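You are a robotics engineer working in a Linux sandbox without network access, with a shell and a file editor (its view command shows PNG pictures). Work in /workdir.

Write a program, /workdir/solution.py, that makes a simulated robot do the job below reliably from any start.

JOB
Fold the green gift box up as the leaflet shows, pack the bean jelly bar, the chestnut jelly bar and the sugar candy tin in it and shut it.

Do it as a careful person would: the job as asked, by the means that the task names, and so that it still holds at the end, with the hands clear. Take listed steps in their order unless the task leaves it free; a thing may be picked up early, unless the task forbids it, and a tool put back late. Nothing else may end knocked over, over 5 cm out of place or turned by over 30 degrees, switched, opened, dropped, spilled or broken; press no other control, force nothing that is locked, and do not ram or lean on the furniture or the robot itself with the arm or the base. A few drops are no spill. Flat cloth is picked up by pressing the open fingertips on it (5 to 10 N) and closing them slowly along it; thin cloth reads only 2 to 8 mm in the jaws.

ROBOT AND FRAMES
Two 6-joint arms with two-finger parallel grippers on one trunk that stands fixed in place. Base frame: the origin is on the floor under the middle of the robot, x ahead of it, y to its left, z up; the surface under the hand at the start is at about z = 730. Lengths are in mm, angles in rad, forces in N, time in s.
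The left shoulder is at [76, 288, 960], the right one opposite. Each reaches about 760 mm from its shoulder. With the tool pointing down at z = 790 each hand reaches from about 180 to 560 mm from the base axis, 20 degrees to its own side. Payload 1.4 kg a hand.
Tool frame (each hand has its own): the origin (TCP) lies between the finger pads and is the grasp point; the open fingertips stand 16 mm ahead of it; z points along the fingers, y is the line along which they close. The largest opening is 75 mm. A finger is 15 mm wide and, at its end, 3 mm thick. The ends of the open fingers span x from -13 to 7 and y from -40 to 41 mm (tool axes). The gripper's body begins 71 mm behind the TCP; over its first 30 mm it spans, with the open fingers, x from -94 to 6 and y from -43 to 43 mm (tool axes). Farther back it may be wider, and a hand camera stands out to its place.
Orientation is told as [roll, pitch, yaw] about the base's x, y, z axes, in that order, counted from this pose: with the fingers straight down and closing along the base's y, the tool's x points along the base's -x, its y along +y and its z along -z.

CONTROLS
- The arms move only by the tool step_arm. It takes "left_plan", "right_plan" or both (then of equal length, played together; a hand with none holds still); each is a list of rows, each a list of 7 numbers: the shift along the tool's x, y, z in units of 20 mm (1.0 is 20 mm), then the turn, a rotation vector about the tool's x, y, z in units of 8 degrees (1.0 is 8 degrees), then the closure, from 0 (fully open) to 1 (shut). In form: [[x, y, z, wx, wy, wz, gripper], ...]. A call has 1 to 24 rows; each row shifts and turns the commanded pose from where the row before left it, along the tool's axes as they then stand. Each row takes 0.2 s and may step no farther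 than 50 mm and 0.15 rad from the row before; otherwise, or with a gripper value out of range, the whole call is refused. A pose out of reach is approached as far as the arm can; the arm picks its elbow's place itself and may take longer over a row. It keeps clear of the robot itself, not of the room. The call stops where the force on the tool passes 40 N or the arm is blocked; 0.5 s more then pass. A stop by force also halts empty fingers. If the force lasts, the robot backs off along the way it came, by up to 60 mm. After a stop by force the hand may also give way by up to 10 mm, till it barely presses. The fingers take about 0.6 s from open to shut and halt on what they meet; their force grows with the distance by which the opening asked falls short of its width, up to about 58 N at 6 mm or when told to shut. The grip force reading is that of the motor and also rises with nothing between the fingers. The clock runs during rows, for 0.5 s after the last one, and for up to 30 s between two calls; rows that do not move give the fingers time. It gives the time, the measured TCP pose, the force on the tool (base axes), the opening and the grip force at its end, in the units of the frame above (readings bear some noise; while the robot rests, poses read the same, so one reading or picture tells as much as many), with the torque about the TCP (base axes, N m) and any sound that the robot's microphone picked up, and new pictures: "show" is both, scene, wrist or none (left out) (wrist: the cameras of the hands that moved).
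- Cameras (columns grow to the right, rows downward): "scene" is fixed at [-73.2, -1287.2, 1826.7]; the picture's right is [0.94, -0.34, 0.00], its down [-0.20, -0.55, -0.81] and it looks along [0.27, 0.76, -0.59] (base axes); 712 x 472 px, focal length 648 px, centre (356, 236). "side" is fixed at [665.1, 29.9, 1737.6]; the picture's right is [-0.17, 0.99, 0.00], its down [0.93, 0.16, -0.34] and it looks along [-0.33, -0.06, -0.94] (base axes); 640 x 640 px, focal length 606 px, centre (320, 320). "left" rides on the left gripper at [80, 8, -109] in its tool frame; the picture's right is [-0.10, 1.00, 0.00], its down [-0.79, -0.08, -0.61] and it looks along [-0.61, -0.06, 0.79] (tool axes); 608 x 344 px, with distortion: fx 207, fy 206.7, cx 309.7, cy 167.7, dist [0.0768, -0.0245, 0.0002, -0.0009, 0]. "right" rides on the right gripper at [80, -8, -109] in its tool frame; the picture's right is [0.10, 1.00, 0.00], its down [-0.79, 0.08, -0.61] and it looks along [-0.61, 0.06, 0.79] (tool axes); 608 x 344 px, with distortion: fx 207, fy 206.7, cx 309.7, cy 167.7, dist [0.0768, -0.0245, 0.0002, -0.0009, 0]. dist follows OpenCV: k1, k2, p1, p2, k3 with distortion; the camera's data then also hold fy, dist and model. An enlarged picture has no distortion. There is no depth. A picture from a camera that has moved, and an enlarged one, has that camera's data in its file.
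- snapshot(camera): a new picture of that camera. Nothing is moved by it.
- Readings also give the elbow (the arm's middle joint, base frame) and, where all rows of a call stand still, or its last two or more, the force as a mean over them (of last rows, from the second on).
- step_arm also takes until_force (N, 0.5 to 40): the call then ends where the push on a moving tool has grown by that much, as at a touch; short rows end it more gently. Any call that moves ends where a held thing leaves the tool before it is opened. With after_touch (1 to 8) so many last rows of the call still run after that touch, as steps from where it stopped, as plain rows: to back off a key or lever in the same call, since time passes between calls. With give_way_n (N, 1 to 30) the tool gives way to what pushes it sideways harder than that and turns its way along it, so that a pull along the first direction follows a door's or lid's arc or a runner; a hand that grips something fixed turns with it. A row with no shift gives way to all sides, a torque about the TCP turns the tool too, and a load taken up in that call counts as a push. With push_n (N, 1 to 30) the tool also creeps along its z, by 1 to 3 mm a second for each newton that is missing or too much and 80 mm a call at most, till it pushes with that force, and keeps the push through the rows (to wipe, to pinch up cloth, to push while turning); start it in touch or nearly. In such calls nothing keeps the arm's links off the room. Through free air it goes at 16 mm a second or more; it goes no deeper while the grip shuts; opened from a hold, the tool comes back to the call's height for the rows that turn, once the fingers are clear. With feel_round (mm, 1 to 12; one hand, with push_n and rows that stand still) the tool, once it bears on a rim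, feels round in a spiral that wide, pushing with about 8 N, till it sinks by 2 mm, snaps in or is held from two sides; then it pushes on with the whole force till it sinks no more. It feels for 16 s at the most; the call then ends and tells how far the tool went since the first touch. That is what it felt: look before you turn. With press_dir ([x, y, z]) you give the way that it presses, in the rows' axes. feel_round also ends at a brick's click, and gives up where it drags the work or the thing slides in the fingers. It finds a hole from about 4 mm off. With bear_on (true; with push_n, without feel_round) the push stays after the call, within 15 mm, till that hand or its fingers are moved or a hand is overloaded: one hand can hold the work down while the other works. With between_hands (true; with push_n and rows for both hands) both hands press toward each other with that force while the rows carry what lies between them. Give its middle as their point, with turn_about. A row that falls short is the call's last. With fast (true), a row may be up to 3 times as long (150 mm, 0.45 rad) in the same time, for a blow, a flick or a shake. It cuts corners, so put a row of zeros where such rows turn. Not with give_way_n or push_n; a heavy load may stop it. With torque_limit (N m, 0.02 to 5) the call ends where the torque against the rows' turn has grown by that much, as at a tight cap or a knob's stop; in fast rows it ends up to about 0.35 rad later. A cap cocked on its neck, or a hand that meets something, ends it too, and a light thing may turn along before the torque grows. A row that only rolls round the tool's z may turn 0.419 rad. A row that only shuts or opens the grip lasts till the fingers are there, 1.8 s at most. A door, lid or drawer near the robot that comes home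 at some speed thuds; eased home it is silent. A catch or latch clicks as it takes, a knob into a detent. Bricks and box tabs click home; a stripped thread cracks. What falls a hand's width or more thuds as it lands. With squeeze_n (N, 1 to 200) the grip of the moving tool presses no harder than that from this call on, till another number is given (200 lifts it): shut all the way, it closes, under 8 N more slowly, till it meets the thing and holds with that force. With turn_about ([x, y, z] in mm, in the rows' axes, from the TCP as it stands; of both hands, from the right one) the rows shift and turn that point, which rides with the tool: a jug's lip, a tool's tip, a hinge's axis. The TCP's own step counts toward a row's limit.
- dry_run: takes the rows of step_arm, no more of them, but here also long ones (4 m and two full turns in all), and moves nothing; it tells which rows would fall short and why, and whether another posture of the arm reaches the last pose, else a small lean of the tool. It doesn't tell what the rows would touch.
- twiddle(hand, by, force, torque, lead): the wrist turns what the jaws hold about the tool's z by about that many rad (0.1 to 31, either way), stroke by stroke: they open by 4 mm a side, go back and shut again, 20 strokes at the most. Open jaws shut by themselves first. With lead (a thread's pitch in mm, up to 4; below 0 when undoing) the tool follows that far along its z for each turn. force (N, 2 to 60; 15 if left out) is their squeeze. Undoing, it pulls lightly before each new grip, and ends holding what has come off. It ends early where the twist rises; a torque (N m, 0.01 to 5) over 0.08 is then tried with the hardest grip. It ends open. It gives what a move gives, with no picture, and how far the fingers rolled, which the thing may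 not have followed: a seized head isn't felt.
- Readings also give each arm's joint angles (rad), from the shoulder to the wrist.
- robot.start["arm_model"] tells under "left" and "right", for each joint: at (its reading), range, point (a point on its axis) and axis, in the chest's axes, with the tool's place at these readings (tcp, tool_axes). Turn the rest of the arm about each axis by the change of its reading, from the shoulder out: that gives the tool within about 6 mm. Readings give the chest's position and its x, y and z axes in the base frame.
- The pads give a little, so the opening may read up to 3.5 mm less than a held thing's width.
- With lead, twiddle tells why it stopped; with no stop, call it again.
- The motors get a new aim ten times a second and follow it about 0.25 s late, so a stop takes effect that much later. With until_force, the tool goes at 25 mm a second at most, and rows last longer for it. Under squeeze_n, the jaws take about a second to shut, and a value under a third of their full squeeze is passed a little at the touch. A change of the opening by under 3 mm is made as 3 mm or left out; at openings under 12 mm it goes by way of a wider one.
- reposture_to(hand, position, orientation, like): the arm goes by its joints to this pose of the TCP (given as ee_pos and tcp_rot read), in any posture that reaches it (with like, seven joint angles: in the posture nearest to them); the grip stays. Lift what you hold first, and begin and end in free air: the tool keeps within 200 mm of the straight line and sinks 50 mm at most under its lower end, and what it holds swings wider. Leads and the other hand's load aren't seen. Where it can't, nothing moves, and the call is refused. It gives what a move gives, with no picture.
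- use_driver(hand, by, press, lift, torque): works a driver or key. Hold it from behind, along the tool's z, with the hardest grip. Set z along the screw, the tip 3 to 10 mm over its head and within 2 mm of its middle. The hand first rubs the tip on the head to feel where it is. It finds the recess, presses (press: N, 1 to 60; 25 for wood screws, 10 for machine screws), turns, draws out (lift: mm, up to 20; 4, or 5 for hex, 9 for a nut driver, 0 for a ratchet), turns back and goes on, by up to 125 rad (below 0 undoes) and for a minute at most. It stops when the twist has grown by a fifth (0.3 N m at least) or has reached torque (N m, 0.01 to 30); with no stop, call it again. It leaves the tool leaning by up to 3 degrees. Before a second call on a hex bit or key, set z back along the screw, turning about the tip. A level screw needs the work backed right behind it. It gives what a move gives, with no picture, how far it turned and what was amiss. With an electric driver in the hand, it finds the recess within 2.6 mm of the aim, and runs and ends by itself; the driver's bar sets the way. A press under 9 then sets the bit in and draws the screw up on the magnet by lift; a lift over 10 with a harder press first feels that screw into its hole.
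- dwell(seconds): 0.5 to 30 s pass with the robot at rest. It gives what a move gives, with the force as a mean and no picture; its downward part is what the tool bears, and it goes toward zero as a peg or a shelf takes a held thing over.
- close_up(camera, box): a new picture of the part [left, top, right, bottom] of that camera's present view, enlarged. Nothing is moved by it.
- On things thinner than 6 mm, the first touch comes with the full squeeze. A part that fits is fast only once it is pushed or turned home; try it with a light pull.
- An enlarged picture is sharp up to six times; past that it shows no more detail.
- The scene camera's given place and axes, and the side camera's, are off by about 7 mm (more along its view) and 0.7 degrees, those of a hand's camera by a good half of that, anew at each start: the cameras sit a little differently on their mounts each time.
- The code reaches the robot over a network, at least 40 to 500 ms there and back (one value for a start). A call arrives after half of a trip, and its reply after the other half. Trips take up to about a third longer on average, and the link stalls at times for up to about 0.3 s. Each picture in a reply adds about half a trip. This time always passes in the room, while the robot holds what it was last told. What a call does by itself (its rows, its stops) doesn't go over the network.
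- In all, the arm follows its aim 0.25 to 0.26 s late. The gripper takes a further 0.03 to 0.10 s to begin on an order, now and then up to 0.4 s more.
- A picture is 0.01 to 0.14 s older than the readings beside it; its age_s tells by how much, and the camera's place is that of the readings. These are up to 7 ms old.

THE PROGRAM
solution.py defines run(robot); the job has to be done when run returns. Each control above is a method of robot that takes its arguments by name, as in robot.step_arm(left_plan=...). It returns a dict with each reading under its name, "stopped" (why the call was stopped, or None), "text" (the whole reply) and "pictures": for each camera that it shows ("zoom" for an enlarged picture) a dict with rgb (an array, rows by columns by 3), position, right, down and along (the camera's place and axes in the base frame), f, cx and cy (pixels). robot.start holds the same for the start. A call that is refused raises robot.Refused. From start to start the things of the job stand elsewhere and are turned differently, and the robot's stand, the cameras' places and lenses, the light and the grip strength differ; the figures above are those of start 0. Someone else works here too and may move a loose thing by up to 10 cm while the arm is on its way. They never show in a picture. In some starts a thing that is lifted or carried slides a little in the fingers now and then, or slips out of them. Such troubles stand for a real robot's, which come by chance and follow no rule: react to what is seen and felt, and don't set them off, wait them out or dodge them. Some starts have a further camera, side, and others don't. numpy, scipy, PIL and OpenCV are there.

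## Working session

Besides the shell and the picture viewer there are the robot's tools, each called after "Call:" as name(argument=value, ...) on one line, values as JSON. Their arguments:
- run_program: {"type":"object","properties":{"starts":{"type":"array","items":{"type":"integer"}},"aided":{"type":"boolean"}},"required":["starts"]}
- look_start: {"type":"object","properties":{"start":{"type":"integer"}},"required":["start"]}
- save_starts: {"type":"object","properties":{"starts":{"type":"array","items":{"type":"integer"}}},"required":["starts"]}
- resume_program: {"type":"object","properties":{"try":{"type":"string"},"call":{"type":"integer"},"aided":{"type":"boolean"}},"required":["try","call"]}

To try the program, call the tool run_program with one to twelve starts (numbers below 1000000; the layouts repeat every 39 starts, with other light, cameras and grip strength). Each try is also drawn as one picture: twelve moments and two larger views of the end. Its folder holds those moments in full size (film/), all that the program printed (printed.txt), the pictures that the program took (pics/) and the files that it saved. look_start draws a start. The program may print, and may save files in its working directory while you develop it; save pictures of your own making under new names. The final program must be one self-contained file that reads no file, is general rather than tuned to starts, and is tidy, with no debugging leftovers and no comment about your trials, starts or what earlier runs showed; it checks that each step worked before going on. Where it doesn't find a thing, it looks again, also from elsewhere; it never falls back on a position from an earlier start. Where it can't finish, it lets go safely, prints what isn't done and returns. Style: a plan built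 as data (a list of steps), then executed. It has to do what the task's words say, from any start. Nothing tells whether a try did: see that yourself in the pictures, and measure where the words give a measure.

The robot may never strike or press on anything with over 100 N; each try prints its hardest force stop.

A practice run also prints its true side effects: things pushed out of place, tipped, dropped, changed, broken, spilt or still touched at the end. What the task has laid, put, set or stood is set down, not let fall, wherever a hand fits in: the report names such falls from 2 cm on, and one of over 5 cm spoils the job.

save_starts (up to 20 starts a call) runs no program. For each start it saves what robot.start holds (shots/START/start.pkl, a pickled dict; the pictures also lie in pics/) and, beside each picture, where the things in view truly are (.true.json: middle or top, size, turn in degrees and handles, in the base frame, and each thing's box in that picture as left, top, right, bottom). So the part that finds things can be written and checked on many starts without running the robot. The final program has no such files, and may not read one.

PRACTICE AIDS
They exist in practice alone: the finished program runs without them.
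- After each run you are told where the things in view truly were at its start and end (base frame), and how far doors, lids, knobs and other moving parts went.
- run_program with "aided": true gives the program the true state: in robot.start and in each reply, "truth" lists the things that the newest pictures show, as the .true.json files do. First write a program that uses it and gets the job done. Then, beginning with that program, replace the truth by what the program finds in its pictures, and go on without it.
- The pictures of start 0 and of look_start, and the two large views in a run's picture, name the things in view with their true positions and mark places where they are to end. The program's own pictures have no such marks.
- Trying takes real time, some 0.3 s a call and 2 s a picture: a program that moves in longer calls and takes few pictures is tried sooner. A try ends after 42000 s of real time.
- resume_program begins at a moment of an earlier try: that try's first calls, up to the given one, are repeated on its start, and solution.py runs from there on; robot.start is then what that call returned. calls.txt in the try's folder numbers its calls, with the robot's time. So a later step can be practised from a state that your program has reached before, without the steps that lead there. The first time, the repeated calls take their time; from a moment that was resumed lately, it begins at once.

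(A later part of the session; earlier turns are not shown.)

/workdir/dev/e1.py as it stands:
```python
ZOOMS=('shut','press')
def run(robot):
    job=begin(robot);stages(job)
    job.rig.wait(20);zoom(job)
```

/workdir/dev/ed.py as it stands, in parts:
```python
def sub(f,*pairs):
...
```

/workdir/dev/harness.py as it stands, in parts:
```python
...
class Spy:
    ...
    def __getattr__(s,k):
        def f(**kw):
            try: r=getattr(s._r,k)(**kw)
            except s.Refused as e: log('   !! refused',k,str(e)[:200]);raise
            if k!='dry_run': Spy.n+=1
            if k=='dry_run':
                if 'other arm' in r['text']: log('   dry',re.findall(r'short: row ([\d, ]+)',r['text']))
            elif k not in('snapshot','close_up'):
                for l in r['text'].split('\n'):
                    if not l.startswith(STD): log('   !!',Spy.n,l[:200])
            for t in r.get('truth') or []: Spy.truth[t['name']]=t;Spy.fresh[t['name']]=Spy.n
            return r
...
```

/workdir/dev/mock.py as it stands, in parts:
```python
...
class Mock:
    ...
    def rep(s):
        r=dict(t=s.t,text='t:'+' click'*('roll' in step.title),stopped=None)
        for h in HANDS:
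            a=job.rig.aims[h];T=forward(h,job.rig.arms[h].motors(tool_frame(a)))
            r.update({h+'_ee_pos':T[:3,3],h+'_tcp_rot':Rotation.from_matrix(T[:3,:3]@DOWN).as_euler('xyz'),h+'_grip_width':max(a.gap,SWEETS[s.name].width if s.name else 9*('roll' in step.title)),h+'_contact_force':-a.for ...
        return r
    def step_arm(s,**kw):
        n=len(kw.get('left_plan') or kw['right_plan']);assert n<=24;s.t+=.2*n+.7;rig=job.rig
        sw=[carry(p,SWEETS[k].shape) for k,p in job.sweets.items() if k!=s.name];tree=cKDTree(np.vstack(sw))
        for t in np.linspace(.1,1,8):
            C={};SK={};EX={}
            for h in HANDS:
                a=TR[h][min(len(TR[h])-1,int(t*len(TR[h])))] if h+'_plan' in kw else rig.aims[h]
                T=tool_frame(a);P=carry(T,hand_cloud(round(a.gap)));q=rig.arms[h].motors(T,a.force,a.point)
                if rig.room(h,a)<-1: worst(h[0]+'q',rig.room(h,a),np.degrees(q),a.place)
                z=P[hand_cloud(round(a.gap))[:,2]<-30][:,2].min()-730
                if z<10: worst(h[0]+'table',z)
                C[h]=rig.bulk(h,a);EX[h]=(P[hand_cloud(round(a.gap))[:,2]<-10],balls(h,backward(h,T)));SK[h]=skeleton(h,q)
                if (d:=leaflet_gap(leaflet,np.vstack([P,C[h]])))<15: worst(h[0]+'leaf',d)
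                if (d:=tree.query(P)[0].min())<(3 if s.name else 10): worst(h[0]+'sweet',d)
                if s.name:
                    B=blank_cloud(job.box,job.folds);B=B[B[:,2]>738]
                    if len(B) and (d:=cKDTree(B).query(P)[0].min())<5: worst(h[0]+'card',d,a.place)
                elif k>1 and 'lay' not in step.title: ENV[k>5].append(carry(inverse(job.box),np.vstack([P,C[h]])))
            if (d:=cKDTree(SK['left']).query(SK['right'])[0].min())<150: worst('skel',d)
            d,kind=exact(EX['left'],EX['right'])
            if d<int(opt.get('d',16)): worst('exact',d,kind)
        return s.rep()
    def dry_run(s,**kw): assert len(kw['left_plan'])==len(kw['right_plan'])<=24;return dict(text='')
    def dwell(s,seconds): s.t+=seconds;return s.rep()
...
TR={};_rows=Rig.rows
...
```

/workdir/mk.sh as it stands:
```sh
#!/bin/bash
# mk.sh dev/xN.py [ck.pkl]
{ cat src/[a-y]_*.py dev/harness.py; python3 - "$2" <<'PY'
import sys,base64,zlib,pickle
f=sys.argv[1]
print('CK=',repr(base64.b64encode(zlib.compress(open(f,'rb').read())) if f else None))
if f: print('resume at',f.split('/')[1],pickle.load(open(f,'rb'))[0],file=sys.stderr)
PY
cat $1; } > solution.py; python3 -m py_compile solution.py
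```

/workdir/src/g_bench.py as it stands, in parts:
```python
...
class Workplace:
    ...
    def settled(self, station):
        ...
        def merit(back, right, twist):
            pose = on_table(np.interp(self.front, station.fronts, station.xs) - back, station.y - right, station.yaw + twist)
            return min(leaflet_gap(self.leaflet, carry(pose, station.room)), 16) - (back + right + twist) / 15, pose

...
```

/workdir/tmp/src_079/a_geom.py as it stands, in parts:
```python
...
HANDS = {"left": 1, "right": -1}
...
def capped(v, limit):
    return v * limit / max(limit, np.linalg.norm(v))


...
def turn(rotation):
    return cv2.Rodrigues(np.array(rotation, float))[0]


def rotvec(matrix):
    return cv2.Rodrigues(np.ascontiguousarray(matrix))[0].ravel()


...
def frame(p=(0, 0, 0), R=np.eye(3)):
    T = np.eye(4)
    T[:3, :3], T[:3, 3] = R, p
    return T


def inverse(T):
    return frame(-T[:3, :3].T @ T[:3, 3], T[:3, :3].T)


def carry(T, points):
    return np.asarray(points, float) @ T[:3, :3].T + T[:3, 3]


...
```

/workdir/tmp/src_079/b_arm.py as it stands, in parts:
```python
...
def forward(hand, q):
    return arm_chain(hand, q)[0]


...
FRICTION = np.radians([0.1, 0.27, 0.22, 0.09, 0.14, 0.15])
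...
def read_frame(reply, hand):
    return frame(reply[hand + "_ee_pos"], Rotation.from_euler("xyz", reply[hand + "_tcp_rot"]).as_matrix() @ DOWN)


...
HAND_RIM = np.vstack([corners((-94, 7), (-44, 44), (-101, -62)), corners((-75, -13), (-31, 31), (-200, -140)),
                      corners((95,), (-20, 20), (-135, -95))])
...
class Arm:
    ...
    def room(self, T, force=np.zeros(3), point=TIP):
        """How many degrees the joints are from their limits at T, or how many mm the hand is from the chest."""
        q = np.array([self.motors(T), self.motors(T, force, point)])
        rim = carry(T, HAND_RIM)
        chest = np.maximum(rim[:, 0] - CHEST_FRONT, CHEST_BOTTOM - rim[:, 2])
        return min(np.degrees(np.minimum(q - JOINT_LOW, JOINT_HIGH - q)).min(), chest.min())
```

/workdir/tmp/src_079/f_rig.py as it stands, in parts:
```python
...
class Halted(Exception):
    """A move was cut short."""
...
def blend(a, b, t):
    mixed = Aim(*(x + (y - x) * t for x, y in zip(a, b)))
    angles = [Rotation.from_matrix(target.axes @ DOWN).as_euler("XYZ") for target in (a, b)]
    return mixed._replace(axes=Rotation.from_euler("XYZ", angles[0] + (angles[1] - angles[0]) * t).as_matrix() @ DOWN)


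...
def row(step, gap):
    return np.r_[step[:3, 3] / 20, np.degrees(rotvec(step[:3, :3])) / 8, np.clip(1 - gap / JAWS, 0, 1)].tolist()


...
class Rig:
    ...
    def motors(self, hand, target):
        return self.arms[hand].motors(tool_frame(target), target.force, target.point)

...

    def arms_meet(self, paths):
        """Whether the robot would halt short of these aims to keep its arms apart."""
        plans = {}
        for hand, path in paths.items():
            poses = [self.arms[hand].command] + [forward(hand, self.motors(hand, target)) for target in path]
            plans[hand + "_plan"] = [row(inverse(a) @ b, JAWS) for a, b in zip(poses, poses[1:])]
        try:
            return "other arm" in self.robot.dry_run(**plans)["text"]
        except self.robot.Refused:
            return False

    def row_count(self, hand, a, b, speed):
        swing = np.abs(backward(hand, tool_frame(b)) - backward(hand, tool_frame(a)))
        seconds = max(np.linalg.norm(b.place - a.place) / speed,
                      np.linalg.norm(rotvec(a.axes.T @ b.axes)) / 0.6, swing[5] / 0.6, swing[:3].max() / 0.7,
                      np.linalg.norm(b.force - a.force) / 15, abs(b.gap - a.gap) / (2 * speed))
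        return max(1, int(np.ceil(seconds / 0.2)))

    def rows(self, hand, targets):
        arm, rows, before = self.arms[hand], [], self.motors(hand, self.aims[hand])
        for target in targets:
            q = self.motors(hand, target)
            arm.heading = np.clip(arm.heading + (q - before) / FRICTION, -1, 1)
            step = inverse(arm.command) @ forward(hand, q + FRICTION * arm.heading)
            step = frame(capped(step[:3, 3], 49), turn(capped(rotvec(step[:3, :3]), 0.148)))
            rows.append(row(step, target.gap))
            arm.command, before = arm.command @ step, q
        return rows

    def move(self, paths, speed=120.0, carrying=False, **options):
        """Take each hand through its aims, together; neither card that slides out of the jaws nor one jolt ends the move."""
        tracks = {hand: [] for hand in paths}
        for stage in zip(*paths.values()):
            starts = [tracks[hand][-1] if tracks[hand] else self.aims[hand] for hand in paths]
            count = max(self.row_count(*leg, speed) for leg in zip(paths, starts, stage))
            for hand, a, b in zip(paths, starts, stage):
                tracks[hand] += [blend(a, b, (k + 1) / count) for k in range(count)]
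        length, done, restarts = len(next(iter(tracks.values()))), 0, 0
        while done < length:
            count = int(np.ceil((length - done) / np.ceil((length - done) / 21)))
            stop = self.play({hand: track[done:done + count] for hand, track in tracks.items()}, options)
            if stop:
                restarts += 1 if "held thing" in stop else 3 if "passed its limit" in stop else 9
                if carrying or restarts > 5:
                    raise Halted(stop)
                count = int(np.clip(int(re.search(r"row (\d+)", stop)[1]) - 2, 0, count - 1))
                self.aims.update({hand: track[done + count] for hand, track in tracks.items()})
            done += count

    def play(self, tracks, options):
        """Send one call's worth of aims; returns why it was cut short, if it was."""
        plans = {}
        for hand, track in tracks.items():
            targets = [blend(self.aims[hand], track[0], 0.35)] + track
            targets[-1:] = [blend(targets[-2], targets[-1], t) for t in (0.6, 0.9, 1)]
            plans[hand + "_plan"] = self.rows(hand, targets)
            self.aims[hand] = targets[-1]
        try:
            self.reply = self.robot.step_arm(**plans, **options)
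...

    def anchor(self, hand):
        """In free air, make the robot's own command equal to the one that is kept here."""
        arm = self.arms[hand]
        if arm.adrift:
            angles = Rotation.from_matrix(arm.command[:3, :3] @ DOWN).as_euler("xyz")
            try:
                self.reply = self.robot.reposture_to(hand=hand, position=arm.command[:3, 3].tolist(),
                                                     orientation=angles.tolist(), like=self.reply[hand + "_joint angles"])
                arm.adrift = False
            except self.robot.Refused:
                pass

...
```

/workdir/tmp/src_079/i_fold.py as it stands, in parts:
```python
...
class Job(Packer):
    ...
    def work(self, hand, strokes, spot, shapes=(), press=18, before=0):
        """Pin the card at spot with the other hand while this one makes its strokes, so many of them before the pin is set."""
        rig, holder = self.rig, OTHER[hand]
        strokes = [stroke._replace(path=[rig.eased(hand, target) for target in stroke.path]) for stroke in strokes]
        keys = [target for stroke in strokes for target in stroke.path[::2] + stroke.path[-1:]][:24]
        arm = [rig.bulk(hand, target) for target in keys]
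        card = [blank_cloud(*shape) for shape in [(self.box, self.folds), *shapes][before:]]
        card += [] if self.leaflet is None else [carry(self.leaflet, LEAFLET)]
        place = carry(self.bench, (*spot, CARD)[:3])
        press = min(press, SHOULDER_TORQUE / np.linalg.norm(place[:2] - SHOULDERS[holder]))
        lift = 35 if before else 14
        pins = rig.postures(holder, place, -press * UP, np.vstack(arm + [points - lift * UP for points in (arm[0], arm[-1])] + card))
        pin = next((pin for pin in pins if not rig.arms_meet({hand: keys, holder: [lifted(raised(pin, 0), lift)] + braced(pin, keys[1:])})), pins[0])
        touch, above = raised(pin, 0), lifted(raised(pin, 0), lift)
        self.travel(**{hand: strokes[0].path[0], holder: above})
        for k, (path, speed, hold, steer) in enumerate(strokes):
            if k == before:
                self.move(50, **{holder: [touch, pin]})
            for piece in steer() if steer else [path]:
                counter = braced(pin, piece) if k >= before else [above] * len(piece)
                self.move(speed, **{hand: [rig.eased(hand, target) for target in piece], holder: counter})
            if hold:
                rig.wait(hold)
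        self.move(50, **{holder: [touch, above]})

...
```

```bash
cd /workdir && python3 - <<'EOF'
exec(open('dev/ed.py').read())
sub('b','''        rim = carry(T, HAND_RIM)
''','''        rim = np.vstack([carry(forward(self.hand, angles), HAND_RIM) for angles in q])
''')
sub('g','(back + right + twist) / 15','(4 * back + right + twist) / 15')
sub('f','''    def arms_meet(self, paths):
        """Whether the robot would halt short of these aims to keep its arms apart."""''','''    def collides(self, paths):
        """Whether the robot would halt short of these aims to keep clear of itself."""''',
 '"other arm" in self.robot.dry_run','"would meet" in self.robot.dry_run',
 ('    def rows(self, hand, targets):','    def anchor(self, hand):'),'''    def rows(self, hand, targets):
        """A row for each target, and the command that holds after each."""
        arm, rows, before = self.arms[hand], [], self.motors(hand, self.aims[hand])
        commands = [arm.command]
        for target in targets:
            q = self.motors(hand, target)
            arm.heading = np.clip(arm.heading + (q - before) / FRICTION, -1, 1)
            step = inverse(commands[-1]) @ forward(hand, q + FRICTION * arm.heading)
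            step = frame(capped(step[:3, 3], 49), turn(capped(rotvec(step[:3, :3]), 0.148)))
            rows.append(row(step, target.gap))
            commands.append(commands[-1] @ step)
            before = q
        return rows, commands[1:]

    def move(self, paths, speed=120.0, carrying=False, **options):
        """Take each hand through its aims, together; card that slides out of the jaws, one jolt or a near miss don't end the move."""
        tracks = {hand: [] for hand in paths}
        for stage in zip(*paths.values()):
            starts = [tracks[hand][-1] if tracks[hand] else self.aims[hand] for hand in paths]
            count = max(self.row_count(*leg, speed) for leg in zip(paths, starts, stage))
            for hand, a, b in zip(paths, starts, stage):
                tracks[hand] += [blend(a, b, (k + 1) / count) for k in range(count)]
        length, done, trouble = len(next(iter(tracks.values()))), 0, 0
        while done < length:
            count = int(np.ceil((length - done) / np.ceil((length - done) / 21)))
            passed, stop, shortfall = self.play({hand: track[done:done + count] for hand, track in tracks.items()}, options)
            trouble += shortfall / 5 + (0 if not stop else 1 if "held thing" in stop else 3 if "passed its limit" in stop else 9)
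            if trouble > 5 or stop and carrying:
                raise Halted(stop or "a pose was out of reach")
            done += min(passed, count - bool(stop))

    def play(self, tracks, options):
        """Send one call's worth of aims; returns how many were passed, why the call stopped and by how much it fell short."""
        targets, plans, commands = {}, {}, {}
        for hand, track in tracks.items():
            targets[hand] = aims = [blend(self.aims[hand], track[0], 0.35)] + track
            aims[-1:] = [blend(aims[-2], aims[-1], t) for t in (0.6, 0.9, 1)]
            plans[hand + "_plan"], commands[hand] = self.rows(hand, aims)
        try:
            self.reply = self.robot.step_arm(**plans, **options)
        except self.robot.Refused as refusal:
            self.reply = {**self.reply, "text": "", "stopped": str(refusal)}
        text, stop = self.reply["text"], self.reply["stopped"]
        self.clicks += "click" in text
        shortfall = sum(float(mm) + 100 * float(rad) for mm, rad in re.findall(r"short by ([\\d.]+) mm and ([\\d.]+) rad", text))
        last = min(map(int, re.findall(r"(?:stopped in|the arm can:) row (\\d+)", text) + [len(aims)])) - 1
        for hand in tracks:
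            self.aims[hand] = targets[hand][last]
            self.arms[hand].command = read_frame(self.reply, hand) if stop else commands[hand][last]
            self.arms[hand].adrift |= bool(stop or shortfall)
        return last if stop else max(last, 1), stop, shortfall

''')
EOF
sed -i 's/rig\.arms_meet(/rig.collides(/' src/i_fold.py; sed -i "s/if 'other arm' in r\['text'\]/if 'would meet' in r['text']/" dev/harness.py; grep -n "def anchor" src/f_rig.py; grep -n "arms_meet\|rig.play\|rig.rows" src/*.py dev/mock.py; cat dev/ed.py; cat src/h_pack.py
```

```text
185:    def anchor(self, hand):
def sub(f,*pairs):
    import glob
    p=glob.glob(f'/workdir/src/{f}*.py')[0] if '/' not in f else '/workdir/'+f;s=open(p).read()
    for a,b in zip(pairs[::2],pairs[1::2]):
        if isinstance(a,tuple):
            assert s.count(a[0])==1,(s.count(a[0]),a[0]);i=s.index(a[0]);j=s.index(a[1],i+1) if a[1] else len(s);s=s[:i]+b+s[j:]
        else:
            assert s.count(a)==1,(s.count(a),a);s=s.replace(a,b)
    open(p,'w').write(s)
# ---------------------------------------------------------------- moving the sweets

SQUEEZE = 4.5
# The aims with which the jaws take a sweet and set it down, and where the sweet lies in the tool's frame between them.
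Grasp = namedtuple("Grasp", "take put held")


def holding(pose, gap, pitch, offset):
    """The aim with which the jaws stand astride a sweet."""
    return aim(pose, (offset - 3, 0, 4.5), 0, (pitch, 0), gap)


def stretch(hand, places):
    """By how much these places lie outside the part of the table that the hand reaches with ease."""
    x, y, _ = places.T
    return np.clip([np.linalg.norm(places[..., :2] - SHOULDERS[hand], axis=-1) - 440, 300 - x, -70 - HANDS[hand] * y], 0, None).sum(0)


def spacing(things, places):
    """How far each place keeps from the points of the things, seen from above."""
    return cKDTree(np.vstack(things)[:, :2]).query(places[:, :2])[0]


class Packer(Workplace):
    def others(self, name):
        return {other: carry(pose, SWEETS[other].shape) for other, pose in self.sweets.items() if other != name}

    def obstacles(self, name):
        """Points over the card and the other sweets."""
        return np.vstack([blank_cloud(self.box, self.folds), *self.others(name).values()])

    def grasp(self, hand, name, goal, period):
        """The easiest way to take a sweet and to set it down at the goal, turned by any multiple of period."""
        sweet, obstacles = SWEETS[name], self.obstacles(name)
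        tree = cKDTree(obstacles[obstacles[:, 2] > TABLE + 2 * CARD])
        offsets, twists = ((0, -20, 20), (0, -20, 20, -40, 40)) if sweet.shape is BAR else ([0], [0])

        def merit(pose, angle, play, hold, twist=0):
            target = holding(pose @ frame(R=rz(angle + twist)), sweet.width + play + abs(twist) / 2, *hold)
            points = carry(tool_frame(target), hand_cloud(target.gap))
            room = min(self.rig.room(hand, raised(target, height)) for height in (0, 55))
            clear = min(2 * tree.query(points, distance_upper_bound=9)[0].min() - 6, leaflet_gap(self.leaflet, points) - 10)
            return min(2 * room, 8) + min(clear, 8) - abs(twist) / 4 + play / 8 - abs(wrap(yaw_of(pose) + angle)) / 60, target

        def pair(hold):
            take = best(merit(self.sweets[name], angle, play, hold, twist) for angle in range(0, 360, sweet.period)
                        for play, twist in [(12, 0), *product([24], twists)])
            put = best(merit(goal, angle, play, hold) for angle in range(0, 360, period) for play in (7, 16))
            return take[0] + put[0] - abs(hold[0]) / 8 - abs(hold[1]) / 4, take[1], put[1], hold

        _, take, put, hold = best(map(pair, product((0, -12, -24, -36, 15, 28), offsets)))
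        return Grasp(self.rig.eased(hand, take), self.rig.eased(hand, put), inverse(tool_frame(holding(frame(), 0, *hold))))

    def approach(self, hand, name, goal, period):
        """Bring the hand over a sweet and look again, till it lies as it was last seen."""
        self.park(OTHER[hand])
        grasp = self.grasp(hand, name, goal, period)
        for _ in range(4):
            above = raised(grasp.take, 65)
            self.travel(**{hand: above._replace(gap=JAWS)})
            del self.sweets[name]
            self.notice([self.rig.view(hand)])
            if not self.knows(name):
                break
            grasp = self.grasp(hand, name, goal, period)
            if np.linalg.norm((grasp.take.place - above.place)[:2]) < 25 and np.abs(grasp.take.axes - above.axes).max() < 0.6:
                return grasp
        raise Halted(f"the {name} is not where it was")

    def passage(self, hand, name, grasp):
        """The lowest way over the table on which a held sweet and the hand pass all else."""
        sweet, obstacles = SWEETS[name], self.obstacles(name)
        load = np.vstack([hand_cloud(sweet.width), carry(grasp.held, sweet.shape)])
        vias = [self.rig.eased(hand, blend(grasp.take, grasp.put, t)._replace(gap=0)) for t in np.linspace(0, 1, 14)]
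        lifts = maximum_filter1d([lift_needed(obstacles, carry(tool_frame(via), load)) for via in vias], 5)
        return [self.rig.eased(hand, lifted(via, lift + 13)) for via, lift in zip(vias, lifts)]

    def fetch(self, hand, name, grasp):
        """Take a sweet lightly and carry it to above its goal; returns the way that it went."""
        take, width, path = grasp.take, SWEETS[name].width, self.passage(hand, name, grasp)
        wide, shut = (lifted(take, gap / 2 * abs(take.axes[2, 1])) for gap in (take.gap, width))
        self.move(70, **{hand: [raised(take, 55), raised(take, 30), wide]})
        self.move(40, {"squeeze_n": SQUEEZE}, **{hand: [shut._replace(gap=0)] * 6})
        if not 12 < self.rig.gap(hand) < width + 4:
            raise Halted(f"the {name} is not in the jaws")
        self.move(100, {"carrying": True}, **{hand: path})
        return path

    def lower(self, hand, put):
        """Bring a held sweet down till it bears on something; returns whether it went all the way."""
        self.move(45, {"carrying": True}, **{hand: [put._replace(gap=0), put._replace(gap=0, force=-1.5 * UP)]})
        return self.rig.reached(hand).place[2] < put.place[2] + 7

    def release(self, hand, name, put, held):
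        """Let go of a sweet that stands on its ground, rise and see how it lies."""
        self.move(60, **{hand: [put] * 3})
        self.sweets[name] = tool_frame(put) @ held
        self.move(80, {"squeeze_n": 200}, **{hand: [self.rig.eased(hand, raised(put, height)._replace(gap=gap))
                                                    for height, gap in ((55, put.gap), (80, JAWS))]})
        self.notice([self.rig.view(hand)], name)

    def working_area(self, first):
        """The table's points that the card and the fingers need from that station on."""
        poses = [level(self.box)] + self.stations[first:]
        return ([blank_cloud(pose, self.folds) for leg in zip(poses, poses[1:]) for pose in between(*leg)]
                + [carry(pose, station.area) for pose, station in zip(poses[1:], STATIONS[first:])])

    def uneven_area(self):
        """The points of the card on which no sweet may wait: its rim, its floor and all that stands up."""
        frames, card = panel_frames(self.box, self.folds), blank_cloud(self.box, self.folds)
        rim = [carry(frames[NAMES[panel]], (*place, 0)) for panel, place in zip(EDGE_PANEL[EDGE_CUT], EDGE_PLACE[EDGE_CUT])]
        return rim + [carry(self.box, panel_cloud("floor")), card[card[:, 2] > TABLE + 2 * CARD]]

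    def handy(self, name):
        return stretch("left", self.sweets[name][:3, 3]) < 30

    def lies_ready(self, name, first):
        """Whether that sweet lies handy for the left hand, and out of the way from that station on."""
        return self.handy(name) and spacing(self.working_area(first), carry(self.sweets[name], SWEETS[name].shape)).min() > 12

    def free_place(self, hand, name, area):
        """The nearest place for a sweet that is clear of the area and handy for this hand and the left one."""
        place, radius = self.sweets[name][:3, 3], np.linalg.norm(SWEETS[name].shape[:, :2], axis=1).max()
        spots = corners(np.arange(self.front + radius + 15, 640, 8),
                        np.arange(self.right + radius + 15, self.right + TABLE_WIDTH - 60, 8), [TABLE])
        easel = [] if self.leaflet is None else [carry(self.leaflet, LEAFLET - (30, 0, 0))]
        free = spacing([*area, *self.others(name).values(), *easel], spots) - radius
        strain = np.maximum(stretch(hand, spots), stretch("left", spots))
        spot = spots[np.argmax(15 * np.minimum(free, 28) - (strain / 4) ** 3 - np.linalg.norm(spots - place, axis=1))]
        return frame(spot + self.ground(spot) * UP)

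    def set_aside(self, name, first, needed=()):
        """Move a sweet out of the way, or first another that hinders the hand; the right hand only passes it on to the left."""
        left, right = (stretch(hand, self.sweets[name][:3, 3]) for hand in HANDS)
        hand, area = ("left", self.working_area(first)) if left <= max(right, 35) else ("right", self.uneven_area())
        grasp = self.approach(hand, name, self.free_place(hand, name, [*area, *needed]), 30)
        room = carry(tool_frame(grasp.take), hand_cloud(grasp.take.gap))
        for other, points in self.others(name).items():
            if not needed and cKDTree(room).query(points)[0].min() < 5:
                return self.set_aside(other, first, [room])
        self.fetch(hand, name, grasp)
        self.lower(hand, grasp.put)
        self.release(hand, name, grasp.put, grasp.held)

    def pack(self, name):
        """Set a sweet in its berth, measuring the box once more from above it; take it back if something is in the way."""
        if not self.handy(name):
            return self.set_aside(name, -1)
        hand, sweet, bench = "left", SWEETS[name], self.bench
        grasp = self.approach(hand, name, bench @ frame(sweet.berth), sweet.period)
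        if not self.packed(name):
            path = self.fetch(hand, name, grasp)
            self.look(HANDS)
            above, put = (moved(self.bench @ inverse(bench), target) for target in (path[-1], grasp.put))
            self.move(60, {"carrying": True}, **{hand: [above]})
            if not self.lower(hand, put):
                put = grasp.take
                self.move(100, {"carrying": True}, **{hand: [above] + path[::-1]})
                self.lower(hand, put)
            self.release(hand, name, put, grasp.held)

    def packed(self, name):
        """Whether that sweet was last seen within a few mm of its berth."""
        sweet = SWEETS[name]
        spread = np.abs(carry(inverse(self.bench) @ self.sweets[name], sweet.shape) - sweet.berth).max(0)
        return ((spread - sweet.shape.max(0))[:2] < (7, 5.5)).all()
```

```bash
cd /workdir && for s in 0 16 3 18; do cp tmp/m$s.txt tmp/m${s}_old.txt; done; (python3 dev/mock.py 0 p=1 > tmp/m0.txt &  python3 dev/mock.py 16 p=1 > tmp/m16.txt; wait; python3 dev/mock.py 11 p=1 > tmp/m11.txt &  python3 dev/mock.py 18 p=1 > tmp/m18.txt; wait;  python3 dev/mock.py 2 > tmp/m2.txt); cat tmp/m11.txt tmp/m2.txt | cut -c1-200; F='s/ t[0-9]+ cpu[0-9]+//; s/\(([lr]) [0-9]+ -?[0-9]+ (\[[^]]*\]) [0-9]+\)/\1\2/'; for s in 0 16 18; do echo $s; diff <(sed -E "$F" tmp/m${s}_old.txt) <(sed -E "$F" tmp/m$s.txt) | grep '^[<>]' | cut -c1-160; done
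```

```text
Still running in the background as job /tmp/bash_jobs.1000/1695a819c9f8 (pid 4446).
```

```bash
cd /workdir && ps aux | grep mock | head; wc -l tmp/m0.txt tmp/m16.txt tmp/m11.txt tmp/m18.txt tmp/m2.txt; cat /tmp/bash_jobs.1000/1695a819c9f8/stderr | tail
```

```text
agent     4484  0.0  0.0   4320  2624 ?        S    17:59   0:00 grep mock
   55 tmp/m0.txt
   22 tmp/m16.txt
   52 tmp/m11.txt
   19 tmp/m18.txt
    0 tmp/m2.txt
  148 total
```

```bash
cd /workdir && cut -c1-220 tmp/m11.txt | head -32; F='s/ t[0-9]+ cpu[0-9]+//; s/\(([lr]) [0-9]+ -?[0-9]+ (\[[^]]*\]) [0-9]+\)/\1\2/'; for s in 16 18; do echo $s; diff <(sed -E "$F" tmp/m${s}_old.txt) <(sed -E "$F" tmp/m$s.txt) | grep '^[<>]' | cut -c1-160; done
```

```text
== 11 front 150.0 stations [array([351.,  76.]), array([409.,  92.]), array([418.,  92.])]
loosen the left side   t558 cpu1 {pin: (l 22 44 [-40  0 -90] 35)}
fold the left side     t616 cpu2 {pin: (r 20 8 [ 31 -19 -25] 24) lcard: (2 [460 129 741])}
loosen the right side  t646 cpu1 {pin: (r 12 25 [40 9 87] 32) lcard: (1 [425 120 750]) exact: (15 HA)}
fold the right side    t705 cpu2 {pin: (l 18 20 [-30 -10 -3] 35) rcard: (2 [242 23 741])}
set the chestnut jelly t810 cpu2 {lcard: (1 [229 109 734])}
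set the chestnut jelly t826 cpu2 {lcard: (1 [229 109 734])}
set the chestnut jelly t842 cpu2 {lcard: (1 [229 109 734])}
set the chestnut jelly t857 cpu2 {lcard: (1 [229 109 734])}
set the chestnut jelly t873 cpu2 {lcard: (1 [229 109 734])}
fold the left front ea t987 cpu1 {pin: (r 25 57 [20 0 0] 47) lsweet: (1) lcard: (1 [399 185 745])}
fold the right front e t1017 cpu1 {pin: (r 27 47 [10 0 0] 70) lcard: (3 [255 149 745])}
fold the left back ear t1048 cpu1 {pin: (l 24 11 [-20 -10 28] 39) rcard: (1 [462  7 744])}
fold the right back ea t1078 cpu1 {pin: (l 25 41 [-10  0 30] 61) rcard: (1 [294 -36 744])}
set the chestnut jelly t1182 cpu2 {lcard: (1 [232 103 753])}
set the chestnut jelly t1197 cpu2 {lcard: (1 [232 103 753])}
set the chestnut jelly t1212 cpu2 {lcard: (1 [232 103 753])}
set the chestnut jelly t1226 cpu2 {lcard: (1 [232 103 753])}
set the chestnut jelly t1241 cpu2 {lcard: (1 [232 103 753])}
loosen the front wall  t1354 cpu1 {pin: (l 15 4 [-40 -9 27] 101) rcard: (1 [276 38 750]) exact: (15 HH)}
roll the front wall in t1426 cpu2 {pin: (r 12 0 [ 40  9 -63] 56) lcard: (2 [317 212 744]) exact: (6 HH)}
set the chestnut jelly t1530 cpu2 {lcard: (1 [231 103 734])}
set the chestnut jelly t1545 cpu2 {lcard: (1 [231 103 734])}
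set the chestnut jelly t1560 cpu2 {lcard: (1 [231 103 734])}
set the chestnut jelly t1575 cpu2 {lcard: (1 [231 103 734])}
set the chestnut jelly t1590 cpu2 {lcard: (1 [231 103 734])}
lay the box within rea t1691 cpu0 {lcard: (0 [325 124 750])}
set the chestnut jelly t1796 cpu2 {lcard: (1 [231 103 736])}
set the chestnut jelly t1811 cpu2 {lcard: (1 [231 103 736])}
set the chestnut jelly t1826 cpu2 {lcard: (1 [231 103 736])}
set the chestnut jelly t1841 cpu2 {lcard: (1 [231 103 736])}
set the chestnut jelly t1855 cpu2 {lcard: (1 [231 103 736])}
16
< == 16 front 158.0 stations [array([386., -54.]), array([418.,  92.]), array([398.,  70.])]
< set the sugar candy ti {lleaf: (12)}
> == 16 front 158.0 stations [array([386., -54.]), array([418.,  92.]), array([418.,  54.])]
< fold the left side     {pin: r[ 31 -19 -25]}
< loosen the right side  {pin: r[40 0 90]}
< fold the right side    {pin: l[-30 -10 -3]}
< fold the left front ea {pin: r[20 0 0]}
< fold the right front e {leased: (-10 [-53 29 125 21  5 111] npfloat64(1700)) pin: r[10 0 0]}
< fold the left back ear {reased: (-10 [23 86 14 84 -3 -9] npfloat64(4240)) pin: l[-10 -20 58]}
< fold the right back ea {pin: l[-10  0 30]}
< loosen the front wall  {pin: l[-40 -9 -3]}
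< roll the front wall in {pin: r[ 42 -18 -53]}
> fold the left side     {pin: r[ 31 -19 -25] lcard: (2 [495 -1 741])}
> loosen the right side  {pin: r[40 0 90] lcard: (1 [460 -10 750])}
> fold the right side    {pin: l[-30 -10 -3] rcard: (2 [ 277 -107 741])}
> fold the left front ea {pin: r[20 0 0] lcard: (1 [434 55 745])}
> fold the right front e {pin: r[10 0 0] lcard: (1 [281 18 744])}
> fold the left back ear {pin: l[-10 -20 58] rcard: (1 [ 478 -128 745])}
> fold the right back ea {pin: l[-10  0 30] rcard: (1 [ 329 -166 744])}
> loosen the front wall  {pin: l[-40 -9 -3] rcard: (1 [311 -92 750])}
> roll the front wall in {pin: r[ 40  0 -60] lcard: (2 [352 82 744]) exact: (7 HH)}
> lay the box within rea {lcard: (1 [302 -54 750])}
< loosen the right lid w {pin: r[ 31 -19 65]}
< fold the left lid wing {pin: l[-21 -20 26]}
< fold the right lid win {pin: r[30 10 -3]}
< loosen the back wall   {pin: r[ 42 -18  7]}
< fold the lid flap      {pin: l[-21 -20 26]}
< fold the back wall     {pin: l[-30 10 -87]}
< pack the chestnut jell {lleaf: (11)}
< t 926
> loosen the right lid w {pin: r[ 30 -10 93] lcard: (1 [457 26 750])}
> fold the left lid wing {pin: l[-21 -20 26] rcard: (1 [484 -98 739])}
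> fold the right lid win {pin: r[30 10 -3] lcard: (2 [279 -36 741])}
> loosen the back wall   {pin: r[ 42 -18  7] lcard: (1 [342 126 757])}
> fold the lid flap      {pin: l[-21 -20 26] lcard: (1 [362 -51 733]) rcard: (2 [ 394 -135 741])}
> lay the box within rea {lcard: (0 [334 68 750])}
> fold the back wall     {pin: l[-10 -10 29] rcard: (1 [ 470 -133 740])}
> FAILED pack the bean jelly bar
> t 2104
18
< lay the box within rea {reased: (-10 [ 26 87 14 66 14 -27] npfloat64(4510))}
< fold the left side     {pin: r[ 31 -19 -25]}
> fold the left side     {pin: r[ 31 -19 -25] lcard: (2 [516 129 741])}
< fold the left front ea {pin: r[20 0 0]}
< fold the right front e {pin: r[10 0 0]}
< fold the left back ear {reased: (-30 [ 33 86 14 84 -3 -19] npfloat64(4450)) pin: l[-10 -20 58]}
< fold the right back ea {pin: l[-10  0 30]}
< loosen the front wall  {pin: l[-42 -18 23]}
< roll the front wall in {pin: r[ 40 -9 -57] exact: (3 HH)}
> fold the left front ea {pin: r[20 0 0] lcard: (1 [454 185 745])}
> fold the right front e {pin: r[10 0 0] lcard: (1 [303 148 744])}
> fold the left back ear {pin: l[-10 -20 58] rcard: (1 [517  7 744])}
> fold the right back ea {pin: l[-10  0 30] rcard: (1 [349 -36 744])}
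> loosen the front wall  {pin: l[-42 -18 23] rcard: (1 [332 38 750])}
> roll the front wall in {pin: r[ 40 -9 -57] lcard: (2 [373 212 744]) exact: (3 HH)}
> lay the box within rea {lcard: (0 [324 83 750])}
< fold the left lid wing {pin: l[-21 -20 26]}
> fold the left lid wing {pin: l[-21 -20 26] rcard: (1 [484 -98 739])}
< loosen the back wall   {pin: r[ 42 -18  7]}
< fold the lid flap      {pin: l[-21 -20 26]}
< fold the back wall     {pin: l[-10 -10 -1]}
< t 828
> loosen the back wall   {pin: r[ 42 -18  7] lcard: (1 [342 126 757])}
> fold the lid flap      {pin: l[-21 -20 26] lcard: (1 [362 -51 733]) rcard: (2 [ 394 -135 741])}
> fold the back wall     {pin: l[-10 -10 -1] rcard: (1 [ 389 -100 740])}
> FAILED pack the bean jelly bar
> t 2190
```

```bash
cd /workdir && python3 - <<'EOF'
exec(open('dev/ed.py').read())
sub('dev/mock.py',"        return s.rep()\n    def dry_run","        rig.aims.update({h:TR[h][-1] for h in HANDS if h+'_plan' in kw})\n        return s.rep()\n    def dry_run")
EOF
(timeout 130 python3 dev/mock.py 0 p=1 > tmp/m0.txt &  timeout 130 python3 dev/mock.py 16 p=1 > tmp/m16.txt; wait; timeout 130 python3 dev/mock.py 11 p=1 > tmp/m11.txt &  timeout 130 python3 dev/mock.py 18 p=1 > tmp/m18.txt; wait;  timeout 130 python3 dev/mock.py 2 > tmp/m2.txt); cat tmp/m11.txt tmp/m2.txt | cut -c1-200; F='s/ t[0-9]+ cpu[0-9]+//; s/\(([lr]) [0-9]+ -?[0-9]+ (\[[^]]*\]) [0-9]+\)/\1\2/'; for s in 0 16 18; do echo $s; diff <(sed -E "$F" tmp/m${s}_old.txt) <(sed -E "$F" tmp/m$s.txt) | grep '^[<>]' | cut -c1-160; done
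```

```text
== 11 front 150.0 stations [array([351.,  76.]), array([409.,  92.]), array([418.,  92.])]
loosen the left side   t161 cpu1 {pin: (l 22 44 [-40  0 -90] 35)}
fold the left side     t203 cpu2 {pin: (r 20 8 [ 31 -19 -25] 24)}
loosen the right side  t233 cpu1 {pin: (r 12 25 [40 9 87] 32) exact: (15 HA)}
fold the right side    t276 cpu2 {reased: (-10 [ 62 28 127  1  2 41] npfloat64(1720)) pin: (l 18 20 [-30 -10 -3] 35)}
fold the left front ea t306 cpu1 {pin: (r 25 57 [20 0 0] 47)}
fold the right front e t337 cpu1 {leased: (-20 [-42  8 160  4  8 121] npfloat64(1500)) pin: (r 27 47 [10 0 0] 70)}
fold the left back ear t367 cpu1 {reased: (-20 [ 36 86 14 84 -3 -22] npfloat64(3890)) pin: (l 24 11 [-20 -10 28] 39)}
fold the right back ea t397 cpu1 {reased: (-10 [ 47 24 134 11 -3 -97] npfloat64(1630)) pin: (l 25 41 [-10  0 30] 61)}
loosen the front wall  t425 cpu1 {pin: (l 15 4 [-40 -9 27] 101) exact: (15 HH)}
roll the front wall in t498 cpu2 {pin: (r 12 0 [ 40  9 -63] 56) exact: (6 HH)}
loosen the left lid wi t547 cpu1 {pin: (r 23 49 [30 0 0] 30)}
loosen the right lid w t578 cpu1 {pin: (r 22 3 [ 30 -10 93] 17)}
fold the left lid wing t619 cpu2 {pin: (l 14 10 [-10 -20 58] 114)}
fold the right lid win t662 cpu2 {pin: (r 18 49 [30 10 -3] 29)}
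loosen the back wall   t691 cpu1 {pin: (r 17 34 [ 42 -18  7] 87)}
fold the lid flap      t724 cpu1 {pin: (l 21 28 [-20 -10 28] 17)}
fold the back wall     t777 cpu1 {pin: (l 15 48 [-10  0  0] 42)}
t 968
== 2 front 154.0 stations [array([386.,  -5.]), array([418.,  92.]), array([418.,  92.])]
fold the right front e t298 cpu1 {leased: (-10 [-48 22 137 13  6 117] npfloat64(1780))}
fold the left back ear t330 cpu1 {reased: (-15 [ 27 86 14 84 -3 -14] npfloat64(4240))}
roll the front wall in t460 cpu2 {exact: (7 HH)}
t 924
0
< loosen the right lid w {pin: r[ 31 -19 65]}
> loosen the right lid w {pin: r[ 30 -10 93]}
< t 952
> t 954
16
< == 16 front 158.0 stations [array([386., -54.]), array([418.,  92.]), array([398.,  70.])]
> == 16 front 158.0 stations [array([386., -54.]), array([418.,  92.]), array([418.,  54.])]
< roll the front wall in {pin: r[ 42 -18 -53]}
> roll the front wall in {pin: r[ 40  0 -60] exact: (7 HH)}
< loosen the right lid w {pin: r[ 31 -19 65]}
> loosen the right lid w {pin: r[ 30 -10 93]}
< fold the back wall     {pin: l[-30 10 -87]}
> fold the back wall     {pin: l[-10 -10 29]}
18
< t 828
> t 829
```

```bash
cd /workdir && ./mk.sh dev/e1.py; cp -r src tmp/src_080
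```

```text
(no output)
```

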